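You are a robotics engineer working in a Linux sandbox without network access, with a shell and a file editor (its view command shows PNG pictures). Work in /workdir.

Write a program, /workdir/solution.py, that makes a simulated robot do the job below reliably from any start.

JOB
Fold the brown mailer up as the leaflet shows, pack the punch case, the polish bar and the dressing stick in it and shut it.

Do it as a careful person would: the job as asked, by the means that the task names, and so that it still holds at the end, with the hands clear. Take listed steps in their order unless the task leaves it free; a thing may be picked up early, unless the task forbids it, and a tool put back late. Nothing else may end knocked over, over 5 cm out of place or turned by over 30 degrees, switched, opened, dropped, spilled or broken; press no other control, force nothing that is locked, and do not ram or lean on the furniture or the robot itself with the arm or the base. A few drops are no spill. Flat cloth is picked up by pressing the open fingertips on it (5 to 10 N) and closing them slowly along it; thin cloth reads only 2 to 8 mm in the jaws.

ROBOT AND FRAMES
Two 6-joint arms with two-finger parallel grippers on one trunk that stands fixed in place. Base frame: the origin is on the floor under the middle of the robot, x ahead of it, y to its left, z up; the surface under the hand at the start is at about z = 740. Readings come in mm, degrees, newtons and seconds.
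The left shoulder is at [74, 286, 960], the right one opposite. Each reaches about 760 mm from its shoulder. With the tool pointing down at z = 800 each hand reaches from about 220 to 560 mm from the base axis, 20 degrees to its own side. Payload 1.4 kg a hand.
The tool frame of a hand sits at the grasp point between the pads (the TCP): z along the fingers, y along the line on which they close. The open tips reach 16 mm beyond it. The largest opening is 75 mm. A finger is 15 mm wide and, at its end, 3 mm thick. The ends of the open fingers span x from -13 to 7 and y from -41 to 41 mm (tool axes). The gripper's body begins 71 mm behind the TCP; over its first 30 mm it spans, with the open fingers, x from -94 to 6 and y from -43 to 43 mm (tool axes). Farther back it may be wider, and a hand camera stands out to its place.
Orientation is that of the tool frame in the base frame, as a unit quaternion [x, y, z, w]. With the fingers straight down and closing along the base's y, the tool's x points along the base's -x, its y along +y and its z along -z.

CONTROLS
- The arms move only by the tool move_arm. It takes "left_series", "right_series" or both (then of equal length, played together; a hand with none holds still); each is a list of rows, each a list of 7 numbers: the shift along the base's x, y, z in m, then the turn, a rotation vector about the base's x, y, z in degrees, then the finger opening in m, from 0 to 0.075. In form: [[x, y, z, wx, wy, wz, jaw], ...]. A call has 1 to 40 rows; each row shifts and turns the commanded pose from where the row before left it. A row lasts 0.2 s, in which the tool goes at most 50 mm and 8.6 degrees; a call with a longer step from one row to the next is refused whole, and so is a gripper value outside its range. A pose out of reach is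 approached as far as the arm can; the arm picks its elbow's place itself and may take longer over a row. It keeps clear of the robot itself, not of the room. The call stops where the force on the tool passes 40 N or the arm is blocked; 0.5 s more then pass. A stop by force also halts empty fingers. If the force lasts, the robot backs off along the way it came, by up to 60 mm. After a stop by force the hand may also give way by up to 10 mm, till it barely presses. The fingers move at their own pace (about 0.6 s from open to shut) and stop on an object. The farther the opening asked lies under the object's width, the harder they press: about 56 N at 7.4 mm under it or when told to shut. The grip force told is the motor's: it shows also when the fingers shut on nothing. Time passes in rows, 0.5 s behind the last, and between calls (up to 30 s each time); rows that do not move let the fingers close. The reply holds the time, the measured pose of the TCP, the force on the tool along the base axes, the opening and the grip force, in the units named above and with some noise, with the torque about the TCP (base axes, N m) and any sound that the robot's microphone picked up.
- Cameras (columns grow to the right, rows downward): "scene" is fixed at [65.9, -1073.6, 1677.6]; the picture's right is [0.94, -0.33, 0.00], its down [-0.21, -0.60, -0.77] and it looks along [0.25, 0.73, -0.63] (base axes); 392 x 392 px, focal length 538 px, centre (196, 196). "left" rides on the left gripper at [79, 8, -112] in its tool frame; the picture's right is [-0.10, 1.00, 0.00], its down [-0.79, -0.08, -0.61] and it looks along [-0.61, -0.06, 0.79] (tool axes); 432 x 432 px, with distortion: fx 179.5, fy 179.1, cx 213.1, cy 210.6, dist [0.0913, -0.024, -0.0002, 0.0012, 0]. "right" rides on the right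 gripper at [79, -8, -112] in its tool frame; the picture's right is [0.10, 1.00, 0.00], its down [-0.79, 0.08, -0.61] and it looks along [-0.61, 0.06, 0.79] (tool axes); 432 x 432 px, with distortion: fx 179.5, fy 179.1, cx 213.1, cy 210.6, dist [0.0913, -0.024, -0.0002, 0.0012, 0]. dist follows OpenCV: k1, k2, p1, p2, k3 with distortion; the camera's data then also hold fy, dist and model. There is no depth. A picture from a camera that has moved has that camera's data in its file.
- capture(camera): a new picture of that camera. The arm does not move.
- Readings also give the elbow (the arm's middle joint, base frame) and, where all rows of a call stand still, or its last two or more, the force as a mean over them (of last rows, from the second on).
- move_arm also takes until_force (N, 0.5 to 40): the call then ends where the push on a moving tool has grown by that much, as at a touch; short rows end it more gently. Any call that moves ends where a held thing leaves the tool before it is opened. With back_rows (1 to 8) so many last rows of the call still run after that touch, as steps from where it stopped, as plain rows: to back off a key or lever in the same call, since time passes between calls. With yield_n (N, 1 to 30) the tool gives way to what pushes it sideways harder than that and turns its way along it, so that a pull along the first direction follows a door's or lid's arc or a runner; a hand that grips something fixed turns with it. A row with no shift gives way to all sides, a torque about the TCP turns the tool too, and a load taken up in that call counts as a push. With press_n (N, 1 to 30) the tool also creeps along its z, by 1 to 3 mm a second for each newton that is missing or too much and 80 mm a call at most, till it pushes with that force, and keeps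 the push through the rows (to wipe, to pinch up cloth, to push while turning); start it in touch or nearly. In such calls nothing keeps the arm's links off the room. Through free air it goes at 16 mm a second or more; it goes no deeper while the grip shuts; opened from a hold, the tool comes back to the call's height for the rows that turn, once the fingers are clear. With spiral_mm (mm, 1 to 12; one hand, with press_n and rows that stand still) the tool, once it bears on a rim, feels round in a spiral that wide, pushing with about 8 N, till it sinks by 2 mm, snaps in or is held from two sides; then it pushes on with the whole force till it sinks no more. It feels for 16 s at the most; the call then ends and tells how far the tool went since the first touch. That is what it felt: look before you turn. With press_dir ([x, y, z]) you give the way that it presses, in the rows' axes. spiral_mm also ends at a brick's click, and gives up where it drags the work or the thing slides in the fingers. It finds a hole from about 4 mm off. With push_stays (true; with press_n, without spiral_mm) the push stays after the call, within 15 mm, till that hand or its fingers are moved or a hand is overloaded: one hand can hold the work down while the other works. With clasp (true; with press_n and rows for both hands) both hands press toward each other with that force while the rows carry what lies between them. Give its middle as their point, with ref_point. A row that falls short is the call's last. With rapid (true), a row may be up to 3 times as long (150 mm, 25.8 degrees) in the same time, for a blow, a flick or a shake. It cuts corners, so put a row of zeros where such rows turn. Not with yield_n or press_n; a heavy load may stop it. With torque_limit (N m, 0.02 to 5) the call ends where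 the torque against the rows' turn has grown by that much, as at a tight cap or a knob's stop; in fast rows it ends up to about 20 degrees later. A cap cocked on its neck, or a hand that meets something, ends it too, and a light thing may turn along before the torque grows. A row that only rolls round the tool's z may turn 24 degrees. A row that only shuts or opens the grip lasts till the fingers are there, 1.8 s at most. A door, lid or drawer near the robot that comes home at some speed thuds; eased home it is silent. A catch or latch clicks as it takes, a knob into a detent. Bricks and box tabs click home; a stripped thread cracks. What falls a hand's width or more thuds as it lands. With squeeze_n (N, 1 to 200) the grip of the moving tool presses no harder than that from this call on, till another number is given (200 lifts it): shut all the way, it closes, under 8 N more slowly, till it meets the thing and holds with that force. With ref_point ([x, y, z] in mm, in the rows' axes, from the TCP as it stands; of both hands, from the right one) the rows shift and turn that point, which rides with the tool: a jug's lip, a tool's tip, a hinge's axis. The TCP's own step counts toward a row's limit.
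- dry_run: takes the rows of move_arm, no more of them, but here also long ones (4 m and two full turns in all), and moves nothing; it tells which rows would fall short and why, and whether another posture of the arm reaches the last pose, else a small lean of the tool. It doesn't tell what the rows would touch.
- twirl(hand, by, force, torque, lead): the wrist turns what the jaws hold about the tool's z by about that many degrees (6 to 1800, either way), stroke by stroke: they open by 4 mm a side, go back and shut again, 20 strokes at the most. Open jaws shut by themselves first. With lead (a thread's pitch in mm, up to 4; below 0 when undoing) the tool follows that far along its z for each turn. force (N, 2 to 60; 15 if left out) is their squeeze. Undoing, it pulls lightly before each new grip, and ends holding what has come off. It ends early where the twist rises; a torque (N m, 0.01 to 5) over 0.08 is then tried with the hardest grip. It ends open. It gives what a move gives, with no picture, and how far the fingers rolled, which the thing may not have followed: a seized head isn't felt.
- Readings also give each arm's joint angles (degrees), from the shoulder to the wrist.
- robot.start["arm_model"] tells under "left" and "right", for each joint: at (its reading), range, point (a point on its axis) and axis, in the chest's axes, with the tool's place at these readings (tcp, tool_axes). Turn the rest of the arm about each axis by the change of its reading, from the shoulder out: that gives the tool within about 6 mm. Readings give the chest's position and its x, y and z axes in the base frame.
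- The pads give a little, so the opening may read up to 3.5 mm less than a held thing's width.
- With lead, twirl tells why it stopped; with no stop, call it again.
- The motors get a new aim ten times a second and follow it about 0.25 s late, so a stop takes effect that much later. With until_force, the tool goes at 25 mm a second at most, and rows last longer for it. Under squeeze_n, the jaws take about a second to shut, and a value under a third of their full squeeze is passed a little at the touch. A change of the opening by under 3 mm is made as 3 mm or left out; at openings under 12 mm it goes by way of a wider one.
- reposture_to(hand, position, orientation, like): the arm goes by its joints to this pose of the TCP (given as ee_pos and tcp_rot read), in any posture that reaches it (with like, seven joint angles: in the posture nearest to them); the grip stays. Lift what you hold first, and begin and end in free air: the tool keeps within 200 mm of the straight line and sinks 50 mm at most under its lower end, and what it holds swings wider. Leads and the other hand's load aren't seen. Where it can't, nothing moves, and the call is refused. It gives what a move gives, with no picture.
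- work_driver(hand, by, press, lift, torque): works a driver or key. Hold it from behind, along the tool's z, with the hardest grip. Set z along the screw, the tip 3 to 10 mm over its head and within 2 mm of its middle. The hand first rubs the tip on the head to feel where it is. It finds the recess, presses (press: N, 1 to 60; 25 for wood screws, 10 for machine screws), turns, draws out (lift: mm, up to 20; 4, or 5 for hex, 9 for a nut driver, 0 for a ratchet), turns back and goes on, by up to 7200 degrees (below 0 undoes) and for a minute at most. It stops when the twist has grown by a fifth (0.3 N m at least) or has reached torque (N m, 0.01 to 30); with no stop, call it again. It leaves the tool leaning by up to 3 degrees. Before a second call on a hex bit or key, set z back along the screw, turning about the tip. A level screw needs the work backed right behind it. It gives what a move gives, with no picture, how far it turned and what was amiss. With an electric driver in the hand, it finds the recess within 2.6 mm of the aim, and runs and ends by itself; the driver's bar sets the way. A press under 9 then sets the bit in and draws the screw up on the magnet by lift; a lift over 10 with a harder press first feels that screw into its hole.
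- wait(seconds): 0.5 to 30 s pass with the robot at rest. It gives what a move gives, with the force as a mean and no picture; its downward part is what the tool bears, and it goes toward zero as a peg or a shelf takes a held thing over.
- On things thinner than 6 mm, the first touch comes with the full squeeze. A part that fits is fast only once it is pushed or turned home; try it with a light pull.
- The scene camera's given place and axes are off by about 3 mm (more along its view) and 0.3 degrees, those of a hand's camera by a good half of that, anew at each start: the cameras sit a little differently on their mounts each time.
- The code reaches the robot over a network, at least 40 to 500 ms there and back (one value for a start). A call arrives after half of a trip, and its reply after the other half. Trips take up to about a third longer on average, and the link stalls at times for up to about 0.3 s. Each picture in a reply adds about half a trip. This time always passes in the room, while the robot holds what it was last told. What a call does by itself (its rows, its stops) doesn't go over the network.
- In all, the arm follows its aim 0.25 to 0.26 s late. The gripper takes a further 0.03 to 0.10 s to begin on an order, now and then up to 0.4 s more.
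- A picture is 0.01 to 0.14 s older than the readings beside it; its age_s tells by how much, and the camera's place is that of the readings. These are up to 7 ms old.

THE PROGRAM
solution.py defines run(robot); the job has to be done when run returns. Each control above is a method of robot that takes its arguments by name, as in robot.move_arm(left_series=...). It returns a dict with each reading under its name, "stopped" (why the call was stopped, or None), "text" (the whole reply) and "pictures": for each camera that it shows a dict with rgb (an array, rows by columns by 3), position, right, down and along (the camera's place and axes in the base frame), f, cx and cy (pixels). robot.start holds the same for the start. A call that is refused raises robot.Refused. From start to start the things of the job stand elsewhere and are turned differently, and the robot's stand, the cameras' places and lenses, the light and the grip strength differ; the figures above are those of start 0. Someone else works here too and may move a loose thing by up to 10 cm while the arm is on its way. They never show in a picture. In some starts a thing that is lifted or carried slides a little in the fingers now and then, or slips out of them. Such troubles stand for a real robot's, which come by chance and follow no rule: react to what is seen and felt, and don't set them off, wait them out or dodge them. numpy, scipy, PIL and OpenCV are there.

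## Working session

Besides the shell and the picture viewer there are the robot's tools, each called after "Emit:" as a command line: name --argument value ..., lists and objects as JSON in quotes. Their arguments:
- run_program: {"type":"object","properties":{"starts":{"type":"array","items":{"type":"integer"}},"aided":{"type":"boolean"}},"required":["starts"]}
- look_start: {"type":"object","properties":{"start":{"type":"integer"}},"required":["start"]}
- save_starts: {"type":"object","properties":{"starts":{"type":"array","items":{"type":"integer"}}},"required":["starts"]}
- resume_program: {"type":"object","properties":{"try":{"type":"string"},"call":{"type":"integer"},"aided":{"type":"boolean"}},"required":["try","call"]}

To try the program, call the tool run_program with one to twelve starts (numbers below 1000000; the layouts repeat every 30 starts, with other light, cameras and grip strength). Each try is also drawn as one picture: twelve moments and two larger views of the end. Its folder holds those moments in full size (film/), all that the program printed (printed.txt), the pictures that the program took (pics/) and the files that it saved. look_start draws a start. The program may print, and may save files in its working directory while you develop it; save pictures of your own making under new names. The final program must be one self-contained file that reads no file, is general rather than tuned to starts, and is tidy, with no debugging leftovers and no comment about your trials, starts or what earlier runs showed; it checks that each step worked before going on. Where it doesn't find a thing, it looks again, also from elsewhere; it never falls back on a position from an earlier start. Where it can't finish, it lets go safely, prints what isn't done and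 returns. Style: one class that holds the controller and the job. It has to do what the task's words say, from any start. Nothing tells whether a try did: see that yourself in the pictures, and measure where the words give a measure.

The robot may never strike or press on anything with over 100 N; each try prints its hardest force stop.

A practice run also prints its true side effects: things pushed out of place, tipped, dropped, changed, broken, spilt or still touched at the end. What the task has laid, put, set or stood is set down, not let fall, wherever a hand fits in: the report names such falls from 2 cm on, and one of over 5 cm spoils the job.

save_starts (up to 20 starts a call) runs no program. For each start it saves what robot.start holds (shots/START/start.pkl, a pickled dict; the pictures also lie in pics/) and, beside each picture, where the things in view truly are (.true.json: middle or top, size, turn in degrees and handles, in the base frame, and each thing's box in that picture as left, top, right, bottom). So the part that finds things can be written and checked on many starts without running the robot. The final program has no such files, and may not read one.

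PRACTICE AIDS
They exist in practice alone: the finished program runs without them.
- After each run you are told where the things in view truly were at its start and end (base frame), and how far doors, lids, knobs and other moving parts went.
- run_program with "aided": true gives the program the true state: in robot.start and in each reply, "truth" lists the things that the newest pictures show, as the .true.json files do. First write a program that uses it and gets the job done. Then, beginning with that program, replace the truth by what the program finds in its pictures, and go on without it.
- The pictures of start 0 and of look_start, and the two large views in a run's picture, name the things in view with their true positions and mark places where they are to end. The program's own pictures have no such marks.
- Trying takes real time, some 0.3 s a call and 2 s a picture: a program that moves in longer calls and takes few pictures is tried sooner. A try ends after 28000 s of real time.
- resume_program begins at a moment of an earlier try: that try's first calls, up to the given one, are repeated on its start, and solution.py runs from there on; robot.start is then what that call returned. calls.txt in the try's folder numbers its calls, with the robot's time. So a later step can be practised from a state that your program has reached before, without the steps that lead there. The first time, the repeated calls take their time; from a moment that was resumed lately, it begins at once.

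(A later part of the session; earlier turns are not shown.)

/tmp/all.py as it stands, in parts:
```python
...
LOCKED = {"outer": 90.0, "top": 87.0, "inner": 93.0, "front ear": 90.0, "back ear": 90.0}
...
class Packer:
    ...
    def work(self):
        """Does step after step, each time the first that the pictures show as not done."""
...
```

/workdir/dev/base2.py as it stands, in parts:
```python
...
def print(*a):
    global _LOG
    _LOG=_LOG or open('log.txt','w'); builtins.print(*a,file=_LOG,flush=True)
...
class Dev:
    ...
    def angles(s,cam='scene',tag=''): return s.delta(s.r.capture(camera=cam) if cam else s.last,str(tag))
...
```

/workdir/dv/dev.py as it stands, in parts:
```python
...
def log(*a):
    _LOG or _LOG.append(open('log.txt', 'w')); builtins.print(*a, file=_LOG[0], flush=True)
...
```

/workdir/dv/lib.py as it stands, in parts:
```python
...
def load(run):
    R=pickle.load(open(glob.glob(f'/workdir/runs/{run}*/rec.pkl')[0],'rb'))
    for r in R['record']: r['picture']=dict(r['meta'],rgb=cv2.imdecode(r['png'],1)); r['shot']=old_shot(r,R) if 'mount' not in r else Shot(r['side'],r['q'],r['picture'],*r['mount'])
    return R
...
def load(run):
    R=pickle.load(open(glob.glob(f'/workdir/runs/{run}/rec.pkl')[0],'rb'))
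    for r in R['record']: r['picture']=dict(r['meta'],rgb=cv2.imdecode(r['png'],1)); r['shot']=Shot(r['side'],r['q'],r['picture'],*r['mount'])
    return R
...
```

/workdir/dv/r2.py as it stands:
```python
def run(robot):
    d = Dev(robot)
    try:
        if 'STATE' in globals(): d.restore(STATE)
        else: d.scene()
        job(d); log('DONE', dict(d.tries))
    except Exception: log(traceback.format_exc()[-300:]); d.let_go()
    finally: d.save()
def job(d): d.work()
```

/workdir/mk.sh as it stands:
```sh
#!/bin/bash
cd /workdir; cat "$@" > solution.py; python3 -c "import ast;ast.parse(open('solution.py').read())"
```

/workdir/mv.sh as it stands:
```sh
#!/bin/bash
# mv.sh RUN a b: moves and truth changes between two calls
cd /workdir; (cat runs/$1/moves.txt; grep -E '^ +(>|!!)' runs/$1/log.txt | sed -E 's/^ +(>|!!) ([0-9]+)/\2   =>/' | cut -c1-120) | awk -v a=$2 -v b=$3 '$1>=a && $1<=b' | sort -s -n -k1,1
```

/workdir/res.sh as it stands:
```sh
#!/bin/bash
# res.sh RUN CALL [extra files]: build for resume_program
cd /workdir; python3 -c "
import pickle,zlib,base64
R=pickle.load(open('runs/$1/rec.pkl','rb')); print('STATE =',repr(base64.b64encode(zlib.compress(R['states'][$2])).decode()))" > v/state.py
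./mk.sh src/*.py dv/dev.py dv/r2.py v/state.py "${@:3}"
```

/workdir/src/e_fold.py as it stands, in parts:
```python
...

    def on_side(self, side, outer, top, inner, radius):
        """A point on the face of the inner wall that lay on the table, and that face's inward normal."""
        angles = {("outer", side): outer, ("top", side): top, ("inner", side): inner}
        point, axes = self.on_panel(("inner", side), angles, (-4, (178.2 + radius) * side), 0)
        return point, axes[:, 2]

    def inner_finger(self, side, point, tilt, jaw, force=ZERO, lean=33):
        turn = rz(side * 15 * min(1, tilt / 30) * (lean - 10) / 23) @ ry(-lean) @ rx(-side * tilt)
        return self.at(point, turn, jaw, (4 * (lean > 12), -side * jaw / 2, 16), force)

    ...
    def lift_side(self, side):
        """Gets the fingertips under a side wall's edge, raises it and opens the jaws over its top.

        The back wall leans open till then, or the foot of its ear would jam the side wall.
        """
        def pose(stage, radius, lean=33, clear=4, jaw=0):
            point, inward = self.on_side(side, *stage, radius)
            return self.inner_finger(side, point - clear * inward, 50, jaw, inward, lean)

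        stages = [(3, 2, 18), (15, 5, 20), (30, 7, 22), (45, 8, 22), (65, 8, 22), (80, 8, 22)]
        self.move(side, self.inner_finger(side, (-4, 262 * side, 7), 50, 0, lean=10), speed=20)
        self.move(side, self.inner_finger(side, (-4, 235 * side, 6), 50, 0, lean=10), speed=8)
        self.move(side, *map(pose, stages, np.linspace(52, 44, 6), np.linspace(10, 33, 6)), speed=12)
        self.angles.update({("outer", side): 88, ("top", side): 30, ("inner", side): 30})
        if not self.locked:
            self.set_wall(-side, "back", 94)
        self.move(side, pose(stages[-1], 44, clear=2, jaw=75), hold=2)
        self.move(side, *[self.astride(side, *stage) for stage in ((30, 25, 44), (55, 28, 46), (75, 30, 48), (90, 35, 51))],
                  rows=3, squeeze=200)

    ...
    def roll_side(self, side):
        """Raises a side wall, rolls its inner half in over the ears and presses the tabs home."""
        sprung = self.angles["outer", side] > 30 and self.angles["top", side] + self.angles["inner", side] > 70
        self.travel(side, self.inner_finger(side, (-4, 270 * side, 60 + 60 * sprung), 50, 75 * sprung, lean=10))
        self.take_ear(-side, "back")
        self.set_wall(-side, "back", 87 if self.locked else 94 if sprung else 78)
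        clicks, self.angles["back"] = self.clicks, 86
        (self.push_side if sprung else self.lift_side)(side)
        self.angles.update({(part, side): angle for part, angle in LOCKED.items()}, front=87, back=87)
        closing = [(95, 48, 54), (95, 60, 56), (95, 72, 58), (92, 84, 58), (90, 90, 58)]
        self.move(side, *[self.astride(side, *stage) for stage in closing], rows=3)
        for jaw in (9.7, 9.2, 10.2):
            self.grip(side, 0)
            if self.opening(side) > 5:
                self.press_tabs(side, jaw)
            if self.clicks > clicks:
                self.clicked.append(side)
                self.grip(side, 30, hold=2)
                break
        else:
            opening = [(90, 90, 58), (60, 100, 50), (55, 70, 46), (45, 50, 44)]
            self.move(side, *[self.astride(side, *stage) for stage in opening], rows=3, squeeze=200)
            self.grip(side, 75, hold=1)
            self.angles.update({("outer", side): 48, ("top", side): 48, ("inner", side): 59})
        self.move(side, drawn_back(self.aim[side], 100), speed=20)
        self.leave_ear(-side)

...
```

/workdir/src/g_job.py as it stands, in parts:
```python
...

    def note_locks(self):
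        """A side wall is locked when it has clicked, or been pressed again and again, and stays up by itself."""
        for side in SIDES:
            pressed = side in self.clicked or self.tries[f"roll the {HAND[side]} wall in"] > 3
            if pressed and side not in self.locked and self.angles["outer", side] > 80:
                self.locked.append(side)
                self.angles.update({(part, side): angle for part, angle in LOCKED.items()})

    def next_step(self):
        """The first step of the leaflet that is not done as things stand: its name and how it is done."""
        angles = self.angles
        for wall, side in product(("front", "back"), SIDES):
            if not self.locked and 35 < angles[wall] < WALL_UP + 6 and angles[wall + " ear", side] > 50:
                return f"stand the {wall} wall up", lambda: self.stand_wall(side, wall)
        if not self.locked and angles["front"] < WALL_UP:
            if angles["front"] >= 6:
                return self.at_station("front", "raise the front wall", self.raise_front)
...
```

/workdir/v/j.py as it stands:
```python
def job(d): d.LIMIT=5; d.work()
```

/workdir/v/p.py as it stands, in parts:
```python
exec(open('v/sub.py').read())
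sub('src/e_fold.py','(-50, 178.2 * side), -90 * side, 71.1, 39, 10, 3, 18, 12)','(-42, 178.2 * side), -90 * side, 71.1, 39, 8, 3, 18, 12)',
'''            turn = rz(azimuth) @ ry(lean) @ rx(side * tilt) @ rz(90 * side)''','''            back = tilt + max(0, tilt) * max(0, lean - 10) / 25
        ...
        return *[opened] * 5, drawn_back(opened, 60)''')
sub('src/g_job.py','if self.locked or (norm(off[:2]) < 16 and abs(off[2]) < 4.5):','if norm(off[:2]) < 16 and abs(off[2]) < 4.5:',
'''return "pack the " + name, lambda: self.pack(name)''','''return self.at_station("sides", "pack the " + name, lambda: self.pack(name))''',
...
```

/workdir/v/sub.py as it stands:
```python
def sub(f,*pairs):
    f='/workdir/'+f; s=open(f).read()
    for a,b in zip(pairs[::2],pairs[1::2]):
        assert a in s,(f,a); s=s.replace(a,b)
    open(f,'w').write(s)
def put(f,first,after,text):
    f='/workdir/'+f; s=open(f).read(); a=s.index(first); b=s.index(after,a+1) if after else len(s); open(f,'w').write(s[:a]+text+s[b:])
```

```bash
cd /workdir && cat > v/yaw.py <<'EOF'
import sys,pickle,glob,re,numpy as np
for p in sys.argv[1:]:
  for d in sorted(glob.glob(f'/workdir/runs/{p}*')):
    R=pickle.load(open(d+'/rec.pkl','rb')); L=open(d+'/log.txt').read().split('\n'); out=[]
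    for i,l in enumerate(L):
        if m:=re.match(r'== (\d+) t=\d+ roll the (\w+) wall',l):
            p0=pickle.loads(R['states'][int(m[1])])[1][1]; s=m[2][0]; o=f'{s}:{p0[2]:.1f}'
            for k in L[i+1:i+9]:
                if k.startswith('   look'): break
                y=re.search(r'm=\[ *(\S+) +(\S+) +(\S+)\]',k); w=re.search(s+r'ou=(\d+)',k)
                if y or w: o+=f" {'ou'+w[1] if w else ''}{'y'+y[3] if y else ''}"
            out.append(o)
    print(d[14:],' | '.join(out[:2]))
EOF
python3 v/yaw.py 108 114 117
```

```text
108_start48 r:0.0 ou74y-2 ou79 ou90 | l:0.0 ou74 ou78 ou89 y-1
108_start49 r:1.0 ou71y-3 ou76 ou89 y-1 | l:1.0 ou75y1 ou78 ou89 y1
108_start50 r:1.0 ou73y0 ou78 ou90 y2 | l:3.0 y2 ou74 ou78 ou89 y2
108_start51 r:0.0 ou73y-3 ou78 ou90 | l:-1.0 ou74 ou78 ou89 y-2
108_start52 r:0.0 ou73y-2 ou78 ou90 | l:0.0 ou75 ou78 ou89
108_start53 
114_start48 r:0.0 ou73y-2 ou78 ou90 | l:-1.0 y0 ou75 ou78 ou89 y-1
114_start53 r:1.0 ou73y-2 ou79 ou88 y0 | r:0.0 y1 ou80y-2 ou90 y0
114_start54 r:-1.0 ou73y-2 ou79 ou89 | r:-1.0 ou80y-3 ou90
114_start55 
114_start56 r:0.0 ou73y-3 ou78 ou87y-1 ou90 y1 | l:0.0 y0 ou74 ou78 ou88 y0
114_start57 r:1.0 ou71y-2 ou77 ou88y0 y8 y12 | r:1.0 y12 y14
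117_start53 r:1.0 y0 ou72 ou78 ou90 | l:1.0 y1 ou76 ou80 ou88 y1
117_start54 r:0.0 y0 ou69y-6 ou75 ou89 y8 y6 | r:4.0 y15 ou80y11 ou77
117_start55 r:0.0 ou71y-5 ou76 ou88 | l:-3.0 ou74 ou79 ou88 y-4
117_start57 r:0.0 y1 ou72y-2 ou78 ou88 | l:1.0 ou76 ou79 ou88 y0
```

```bash
cd /workdir && python3 - <<'EOF'
exec(open('/workdir/v/sub.py').read())
sub('src/e_fold.py',
'''    def on_side(self, side, outer, top, inner, radius):''','''    def on_side(self, side, outer, top, inner, radius, x=-4):''',
'''angles, (-4, (178.2 + radius) * side), 0)''','''angles, (x, (178.2 + radius) * side), 0)''',
'''        The back wall leans open till then, or the foot of its ear would jam the side wall.
''','''        The back wall leans open till then, or the foot of its ear would jam the side wall.  The fingertips
        drift toward the lid as the hand leans away from it, or they would drag the mailer round.
''',
'''self.on_side(side, *stage, radius)
            return self.inner_finger(side, point - clear''','''self.on_side(side, *stage, radius, np.interp(lean, (10, 33), (-13, 3)))
            return self.inner_finger(side, point - clear''',
'''(-4, 262 * side, 7)''','''(-13, 262 * side, 7)''','''(-4, 235 * side, 6)''','''(-13, 235 * side, 6)''','''(-4, 270 * side, 60 + 60 * sprung)''','''(-13, 270 * side, 60 + 60 * sprung)''')
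EOF
cat > v/j2.py <<'EOF'
def job(d): d.STOP = ('seat',); d.LIMIT = 2; d.work()
EOF
./res.sh 117_start54 367 v/j2.py
```

```text
(no output)
```

Emit:
resume_program --try "runs/117_start54" --call 367 --aided true

```text
start 54: the program ran to its end; ended at 845 s after 72 calls; force stops 0; side effects: none; picture: runs/118_start54/film.png
truly, at the start (base frame, mm): brown mailer middle [322.0, 2.0, 741.0], turned -86.0 degrees; punch case middle [534.0, 263.0, 748.0], turned 150.0 degrees; brown mailer inside top [326.0, 3.0, 743.0], turned -86.0 degrees; polish bar middle [317.0, -302.0, 748.0], turned 153.0 degrees; dressing stick middle [496.0, -345.0, 748.0], turned -1.0 degrees; brown mailer left outer wall middle [314.0, 137.0, 741.0], turned to -0.0 degrees (shut 90.0, open 0.0); brown mailer right inner wall middle [335.0, -211.0, 741.0], turned to 0.0 degrees (shut 90.0, open 0.0); brown mailer left wall top middle [311.0, 177.0, 741.0], turned to 0.0 degrees (shut 90.0, open 0.0); brown mailer right wall top middle [333.0, -172.0, 741.0], turned to 0.0 degrees (shut 90.0, open 0.0); brown mailer left back ear middle [409.0, 129.0, 741.0], turned to 0.0 degrees (shut 90.0, open 0.0); brown mailer left front ear middle [221.0, 118.0, 741.0], turned to -0.0 degrees (shut 90.0, open 0.0); brown mailer left inner wall middle [309.0, 216.0, 741.0], turned to 0.0 degrees (shut 90.0, open 0.0); brown mailer right outer wall middle [330.0, -132.0, 741.0], turned to -0.0 degrees (shut 90.0, open 0.0); brown mailer right front ear middle [236.0, -125.0, 741.0], turned to -0.0 degrees (shut 90.0, open 0.0); brown mailer back wall middle [418.0, 8.0, 741.0], turned to -0.0 degrees (shut 90.0, open 0.0); brown mailer front wall middle [227.0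, -3.0, 741.0], turned to -0.0 degrees (shut 90.0, open 0.0)
truly, at the end (base frame, mm): brown mailer middle [409.0, -7.0, 741.0], turned -89.0 degrees; punch case middle [545.0, 320.0, 748.0], turned 150.0 degrees; brown mailer inside top [413.0, -7.0, 743.0], turned -89.0 degrees; polish bar middle [298.0, -353.0, 748.0], turned 152.0 degrees; dressing stick middle [496.0, -345.0, 748.0], turned -1.0 degrees; brown mailer right lid wing middle [471.0, -120.0, 872.0], turned to 0.5 degrees (shut 90.0, open 0.0); brown mailer left lid wing middle [475.0, 107.0, 872.0], turned to -14.0 degrees (shut 90.0, open 0.0); brown mailer right wall top middle [410.0, -102.0, 815.0], turned to 90.0 degrees (shut 90.0, open 0.0); brown mailer left wall top middle [408.0, 88.0, 815.0], turned to 89.8 degrees (shut 90.0, open 0.0); brown mailer right outer wall middle [410.0, -105.0, 778.0], turned to 89.6 degrees (shut 90.0, open 0.0); brown mailer left outer wall middle [408.0, 92.0, 778.0], turned to 89.6 degrees (shut 90.0, open 0.0); brown mailer right inner wall middle [410.0, -98.0, 779.0], turned to 89.4 degrees (shut 90.0, open 0.0); brown mailer left inner wall middle [408.0, 84.0, 779.0], turned to 89.6 degrees (shut 90.0, open 0.0); brown mailer right back ear middle [443.0, -102.0, 777.0], turned to 89.5 degrees (shut 90.0, open 0.0); brown mailer tuck flap middle [471.0, -6.0, 962.0], turned to 0.1 degrees (shut 90.0, open 0.0); brown mailer lid middle [470.0, -6.0, 872.0], turned to 0.2 degrees (shut 90.0, open 0.0)
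truly, parts that move: brown mailer left outer wall turns from 90 (shut) to 0 (open) degrees: -0 at the start, -0.1 to 90 on the way, 89.6 at the end; brown mailer right inner wall turns from 90 (shut) to 0 (open) degrees: 0 at the start, 0 to 104.3 on the way, 89.4 at the end; brown mailer left wall top turns from 90 (shut) to 0 (open) degrees: 0 at the start, -1 to 90.6 on the way, 89.8 at the end; brown mailer right wall top turns from 90 (shut) to 0 (open) degrees: 0 at the start, -1.3 to 91.3 on the way, 90 at the end; brown mailer left back ear turns from 90 (shut) to 0 (open) degrees: 0 at the start, -36.2 to 166.9 on the way, 89.5 at the end; brown mailer left front ear turns from 90 (shut) to 0 (open) degrees: -0 at the start, -19.7 to 161.9 on the way, 89.5 at the end; brown mailer left inner wall turns from 90 (shut) to 0 (open) degrees: 0 at the start, 0 to 111.6 on the way, 89.6 at the end; brown mailer right outer wall turns from 90 (shut) to 0 (open) degrees: -0 at the start, -0.1 to 90.3 on the way, 89.6 at the end
```

```bash
cd /workdir && ./sm.sh 118 x; python3 v/yaw.py 118; ./mv.sh 118_start54 374 440 | cut -c1-130 | grep -v -E "both_to|take_ear"
```

```text
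118_start54 WR@367{rfrea=109(90) rbaea=108(90) rto=53(91) rin=100(89)} WL@404{lfrea=80(90) lbaea=81(90) lto=80(90) lin=108(90)} SEAT@439  
118_start54 r:0.0 y0 ou72 ou78 ou88 | l:2.0 ou75y2 ou78 ou88 y1
374 lift_side:1193 r at[-12 -262 7] e[-0. -0.1 0.2] r[0 0 0] F[-1 -1 2] j0.0/46
375 lift_side:1194 r at[-12 -235 6] e[0.3 -3.9 -0.2] r[0 0 0] F[1 -3 2] j0.0/46
375   => lbaea=91 m=[403   2   0]
376 lift_side:1195 r at[7 -102 127] e[0.1 -0.8 1. ] r[0 0 0] F[3 -3 4] j0.0/46
376   => rou=72 rto=8 rin=29
377 set_wall:1151 l at[22 96 40] e[4.9 3.6 1.7] r[0 -1 2] F[1 -1 3] j2.6/15
377   => back=89
378 grip:787 l at[22 96 40] e[4. 4. 1.6] r[0 -1 1] F[2 0 2] j2.1/60
379 lift_side:1199 r at[16 -128 102] e[-2.4 1.9 -2. ] r[0 0 0] F[-1 0 1] j75.0/0
379   => rbaea=89 rou=78 rin=25
380 lift_side:1200 r at[1 -76 46] e[-0.2 -1.6 -2.1] r[0 1 0] F[-2 -2 2] j53.2/1
380   => rou=88 rto=89 rin=42
381   => rto=75 rin=104
381   => ['stopped in row 15 (right hand): the held thing left the tool; the commanded pose is now the measured one']
382 roll_side:1224 r at[0 -96 20] e[-4.9 0. -3.6] r[0 1 1] F[-4 -1 3] j11.2/1
382   => rto=79 rin=101 m=[403  -2   1]
383 grip:787 r at[0 -96 20] e[-5. 0.4 -3.7] r[0 1 1] F[-1 1 2] j8.5/60
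384 press_tabs:1256 r at[10 -95 17] e[-4.1 -2.2 -2.5] r[0 1 0] F[-2 0 0] j14.4/0
385 press_tabs:1257 r at[10 -95 13] e[-2.9 -1.3 0.2] r[0 0 0] F[-2 0 6] j9.6/4
386 press_tabs:1259 r at[10 -95 9] e[-3.7 -0.9 1.3] r[0 1 0] F[-2 0 15] j9.5/4
386   => ['heard: click, click']
387 press_tabs:1259 r at[10 -95 7] e[-4.8 -0.5 1.8] r[0 1 1] F[-1 1 21] j9.5/4
387   => rto=87 rin=94
388 press_tabs:1259 r at[10 -95 7] e[-6.7 -1. -0.4] r[-1 1 1] F[-1 0 24] j9.6/4
388   => rto=91 rin=89
389 press_tabs:1259 r at[10 -95 7] e[-9.7 -2.8 -3.5] r[-1 2 1] F[-1 3 27] j9.5/4
390 press_tabs:1262 r at[10 -95 12] e[-2.3 -1.4 -1. ] r[-1 0 1] F[-2 -2 1] j9.5/4
391 grip:787 r at[10 -95 12] e[-1.3 -1.8 -0.7] r[0 0 0] F[-2 -1 2] j29.5/0
392 roll_side:1238 r at[-46 -95 95] e[0.3 -2.5 -1.1] r[-1 0 0] F[2 0 -2] j29.5/0
393 grip:787 l at[22 96 40] e[-9.7 5.1 -9.6] r[1 3 0] F[1 1 2] j40.0/0
393   => lbaea=87
394 leave_ear:1156 l at[-19 96 84] e[-0.5 0.6 -2.6] r[0 0 0] F[4 -4 -1] j40.0/0
394   => front=88
405 roll_side:1217 l at[-12 270 60] e[-1.6 0.1 1.1] r[0 0 0] F[0 -1 2] j0.0/37
408 grip:787 r at[26 -96 43] e[-1.9 0.2 -0.2] r[0 0 0] F[-2 0 1] j9.1/27
409 set_wall:1151 r at[27 -96 44] e[-3.1 1.8 -1.3] r[0 0 0] F[-3 -2 2] j9.1/28
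410 grip:787 r at[27 -96 44] e[-2.5 0.6 -1.4] r[0 0 0] F[-1 0 3] j8.7/60
411 lift_side:1193 l at[-12 262 7] e[-1.3 -0.5 -0.7] r[0 0 0] F[0 2 2] j0.0/37
412 lift_side:1194 l at[-12 235 6] e[1. 4.2 -0. ] r[0 0 0] F[1 5 1] j0.0/37
413 lift_side:1195 l at[7 102 127] e[-1.8 1. -0.6] r[0 1 0] F[2 1 -1] j0.0/37
413   => lou=75 lto=8 lin=29 m=[405  -6   2]
414 lift_side:1199 l at[16 128 102] e[-2. -0.6 -0.8] r[0 0 -1] F[-1 0 2] j75.0/0
414   => lou=78
415 lift_side:1200 l at[1 76 46] e[-3. 2. -3.3] r[0 0 0] F[-2 1 1] j53.0/1
415   => lfrea=89 lou=88 lto=89 lin=41
416   => lto=73 lin=100 m=[409  -8   1]
416   => ['stopped in row 12 (left hand): the held thing left the tool; the commanded pose is now the measured one']
417 roll_side:1224 l at[0 96 20] e[-0.5 -4.5 0.7] r[-1 0 0] F[1 -2 3] j11.1/3
417   => lto=70 lin=108
418 grip:787 l at[0 96 20] e[-0.7 -3.4 0.6] r[-1 0 -1] F[1 -2 2] j8.5/49
418   => lin=112
419 press_tabs:1256 l at[10 95 17] e[-1.6 -2.9 0.2] r[-1 1 -1] F[-2 0 1] j14.4/0
419   => lin=106
420 press_tabs:1257 l at[10 95 13] e[-0.6 -2.2 1.3] r[0 0 -1] F[0 -1 5] j9.4/3
420   => lto=77
421 press_tabs:1259 l at[10 95 10] e[-1.5 -2.3 2. ] r[0 0 -1] F[-1 0 12] j9.4/3
421   => lto=80 lin=100
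421   => ['heard: click, click']
422 press_tabs:1259 l at[10 95 8] e[-2.1 -2.2 2.7] r[0 0 -1] F[-2 -1 18] j9.4/3
423 press_tabs:1259 l at[10 95 7] e[-3.2 -1.5 1.5] r[0 0 -1] F[-1 0 24] j9.4/4
423   => lto=91 lin=90
424 press_tabs:1259 l at[10 95 7] e[-6.5 0.7 -2.1] r[1 1 -1] F[-2 0 28] j9.4/4
425 press_tabs:1262 l at[10 95 12] e[-0.3 -2.2 0.5] r[0 0 -1] F[-2 1 -2] j9.5/4
426 grip:787 l at[10 95 12] e[-0.3 -2.2 0.5] r[0 0 -1] F[-1 0 1] j30.4/0
427 roll_side:1238 l at[-46 95 95] e[-2.6 3.2 -3.2] r[0 1 0] F[1 0 -2] j30.4/0
428 grip:787 r at[27 -96 44] e[-10.5 -4.8 -8. ] r[-1 3 0] F[0 -1 1] j39.6/0
429 leave_ear:1156 r at[-10 -96 91] e[1. 1. -0.7] r[0 0 0] F[3 3 -2] j39.6/0
```

```bash
cd /workdir && grep -n -E "[lr]wi=" runs/117_start5[357]/log.txt runs/117_start54/log.txt | grep -v look | awk -F'[> ]+' '$2<420' | head -20 | cut -c1-150; ./mv.sh 117_start54 203 262 | cut -c1-150 | grep -v both_to
```

```text
runs/117_start53/log.txt:45:   > 219 back=85 lbaea=-15 lwi=4 m=[389 -51  21]
runs/117_start55/log.txt:38:   > 193 back=149 lbaea=-36 lwi=-38 m=[318 -50   6]
runs/117_start55/log.txt:39:   > 194 back=86 lbaea=-1 lwi=-14
runs/117_start57/log.txt:44:   > 225 back=85 rbaea=-14 rwi=3 m=[381  62 -18]
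runs/117_start54/log.txt:43:   > 215 back=150 lbaea=-36 lwi=-37 rbaea=-28 m=[328 -45   5]
runs/117_start54/log.txt:44:   > 216 back=86 lbaea=-0 lwi=-14 rbaea=-12
runs/117_start54/log.txt:91:   > 380 rbaea=89 rwi=3 rou=89 rto=85 rin=64
runs/117_start54/log.txt:104:   > 412 rwi=25
203 raise_back:1084 r at[90 -117 90] e[1.3 0.4 0.9] r[0 0 0] F[-4 -3 0] j75.0/0
204 pinch:965 r at[100 -125 29] e[0.2 1.5 0.1] r[0 0 0] F[2 2 -2] j69.9/0
205 pinch:966 r at[100 -125 7] e[0. 2.5 -0.5] r[0 0 0] F[-3 -1 2] j69.9/0
206 settle:784 r at[100 -125 7] e[0.3 -1.1 0.8] r[0 0 0] F[5 2 0] j69.9/0
207 pinch:968 r at[100 -125 -1] e[-0.9 -0.1 -3.8] r[0 0 -1] F[-4 0 26] j69.5/0
208 pinch:969 r at[96 -125 0] e[-2.8 0.4 -5.7] r[1 1 -1] F[7 0 24] j62.7/14
209 pinch:970 r at[81 -125 27] e[-2.7 0.2 -2.8] r[1 1 0] F[0 0 16] j62.0/11
209   => back=62 rbaea=-9
210 raise_back:1091 l at[90 160 61] e[-0.7 0.9 -1.4] r[0 0 0] F[-2 1 0] j36.0/0
211 raise_back:1092 l at[84 131 48] e[-1.5 0.4 -2.4] r[0 0 0] F[0 1 0] j36.0/0
212 grip:787 l at[84 131 48] e[-1.9 0.3 -2.1] r[0 0 0] F[1 2 1] j2.0/60
212   => back=57 lbaea=4 rbaea=-6
213 raise_back:1096 r at[83 -125 33] e[1.9 -2.3 2.8] r[0 -1 0] F[0 0 -3] j74.8/0 l at[84 131 48] e[-1.6 0.7 -3.6] r[0 0 0] F[-1 -1 2] j2.0/60
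214 raise_back:1097 r at[20 -215 130] e[0.8 -1.7 0.1] r[0 0 0] F[-6 2 -2] j38.2/0
215 raise_back:1099 l at[22 124 45] e[-6. 2.6 -4.3] r[0 3 1] F[1 2 11] j2.3/60
215   => back=150 lbaea=-36 lwi=-37 rbaea=-28 m=[328 -45   5]
216 raise_back:1100 l at[63 131 54] e[-2.5 -1.5 -2. ] r[0 0 0] F[-2 -1 0] j2.0/60
216   => back=86 lbaea=-0 lwi=-14 rbaea=-12
217 grip:787 l at[63 131 54] e[-2.2 -1.6 -2.4] r[0 1 0] F[-2 0 1] j36.0/0
217   => back=79 lbaea=-9
218 raise_back:1104 l at[64 160 68] e[0.1 -2.7 -0.2] r[0 0 0] F[6 1 -3] j36.0/0
223   => front=80
229 carry_to:1014 r at[-79 -40 120] e[0.1 -1.2 -1.9] r[0 0 0] F[-1 -4 -1] j51.0/0
230 carry_to:1015 r at[-67 -40 46] e[-0.2 -0.6 0.4] r[0 0 0] F[0 0 2] j51.0/0
231 grip:787 r at[-67 -40 46] e[-0.9 -0.8 -0.9] r[0 0 0] F[0 0 1] j2.3/60
232 carry_to:1019 r at[-61 -40 46] e[-1. -0.7 1.1] r[0 0 0] F[-3 -3 1] j2.3/60
232   => front=87 back=71 m=[402  -4   0]
233 grip:787 r at[-61 -40 46] e[-0.7 -1. 0. ] r[0 0 0] F[-2 -2 0] j30.3/0
233   => front=84
234 carry_to:1022 r at[-72 -170 121] e[-0.1 -0.3 -0.3] r[0 0 0] F[3 3 1] j50.3/0
245 hold_down:933 r at[-49 -45 111] e[0.9 0.1 -0.9] r[0 0 0] F[-1 -2 1] j0.0/46
246 hold_down:934 r at[-8 -38 12] e[-2.2 -0.3 -0. ] r[0 0 0] F[-3 -1 1] j0.0/46
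247 settle:784 r at[-8 -38 12] e[0.2 1. -0.2] r[0 0 0] F[-1 -2 2] j0.0/46
248 hold_down:936 r at[-5 -37 5] e[-4.5 -0.2 -4.4] r[0 1 0] F[-2 0 14] j0.0/46
249 fold_ear:1128 l at[104 179 94] e[1.3 0.8 0. ] r[0 0 0] F[-9 -1 0] j0.0/45
250 fold_ear:1129 l at[104 122 12] e[-0.1 0.6 1. ] r[0 0 0] F[2 1 2] j0.0/46
251   => lbaea=136
252 fold_ear:1131 l at[47 51 19] e[1.4 6.1 -6.5] r[2 0 1] F[-3 1 2] j0.0/46
252   => lbaea=167
253 fold_ear:1133 l at[0 173 105] e[1.1 -2.2 -1.4] r[0 0 0] F[1 -1 -2] j0.0/46
253   => lbaea=87
254 fold_ear:1128 l at[-118 162 110] e[-0.4 0.1 0.6] r[0 0 0] F[4 2 0] j0.0/46
255 fold_ear:1129 l at[-103 120 20] e[-0.1 0.2 -0.8] r[0 0 0] F[-3 0 2] j0.0/46
256   => front=79 lfrea=139
257 fold_ear:1131 l at[-33 56 18] e[-10.9 3.1 -5.8] r[1 2 0] F[0 1 1] j0.0/46
257   => lfrea=162
258 fold_ear:1133 l at[-33 153 109] e[-0.6 -1.2 -1. ] r[0 0 0] F[-1 -1 -3] j0.0/46
258   => lfrea=85
259 fold_ears:1112 l at[-19 190 190] e[-0.9 -1.7 -1.7] r[0 0 0] F[-2 0 -3] j74.9/0
260 fold_ears:1113 r at[-49 -45 111] e[1.9 0.7 -0.2] r[0 -1 0] F[4 3 0] j0.0/46
```

```bash
cd /workdir && python3 - <<'EOF'
exec(open('/workdir/v/sub.py').read())
put('src/g_job.py','    def note_locks(self):','    def next_step(self):','''    def note_locks(self):
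        """A side wall is locked when its tabs have clicked and it stays up by itself."""
        for side in self.clicked:
            if side not in self.locked and self.angles["outer", side] > 80:
                self.locked.append(side)
                self.angles.update({(part, side): angle for part, angle in LOCKED.items()})

''')
EOF
./mk.sh src/*.py dv/dev.py dv/r2.py v/j.py
```

```text
(no output)
```

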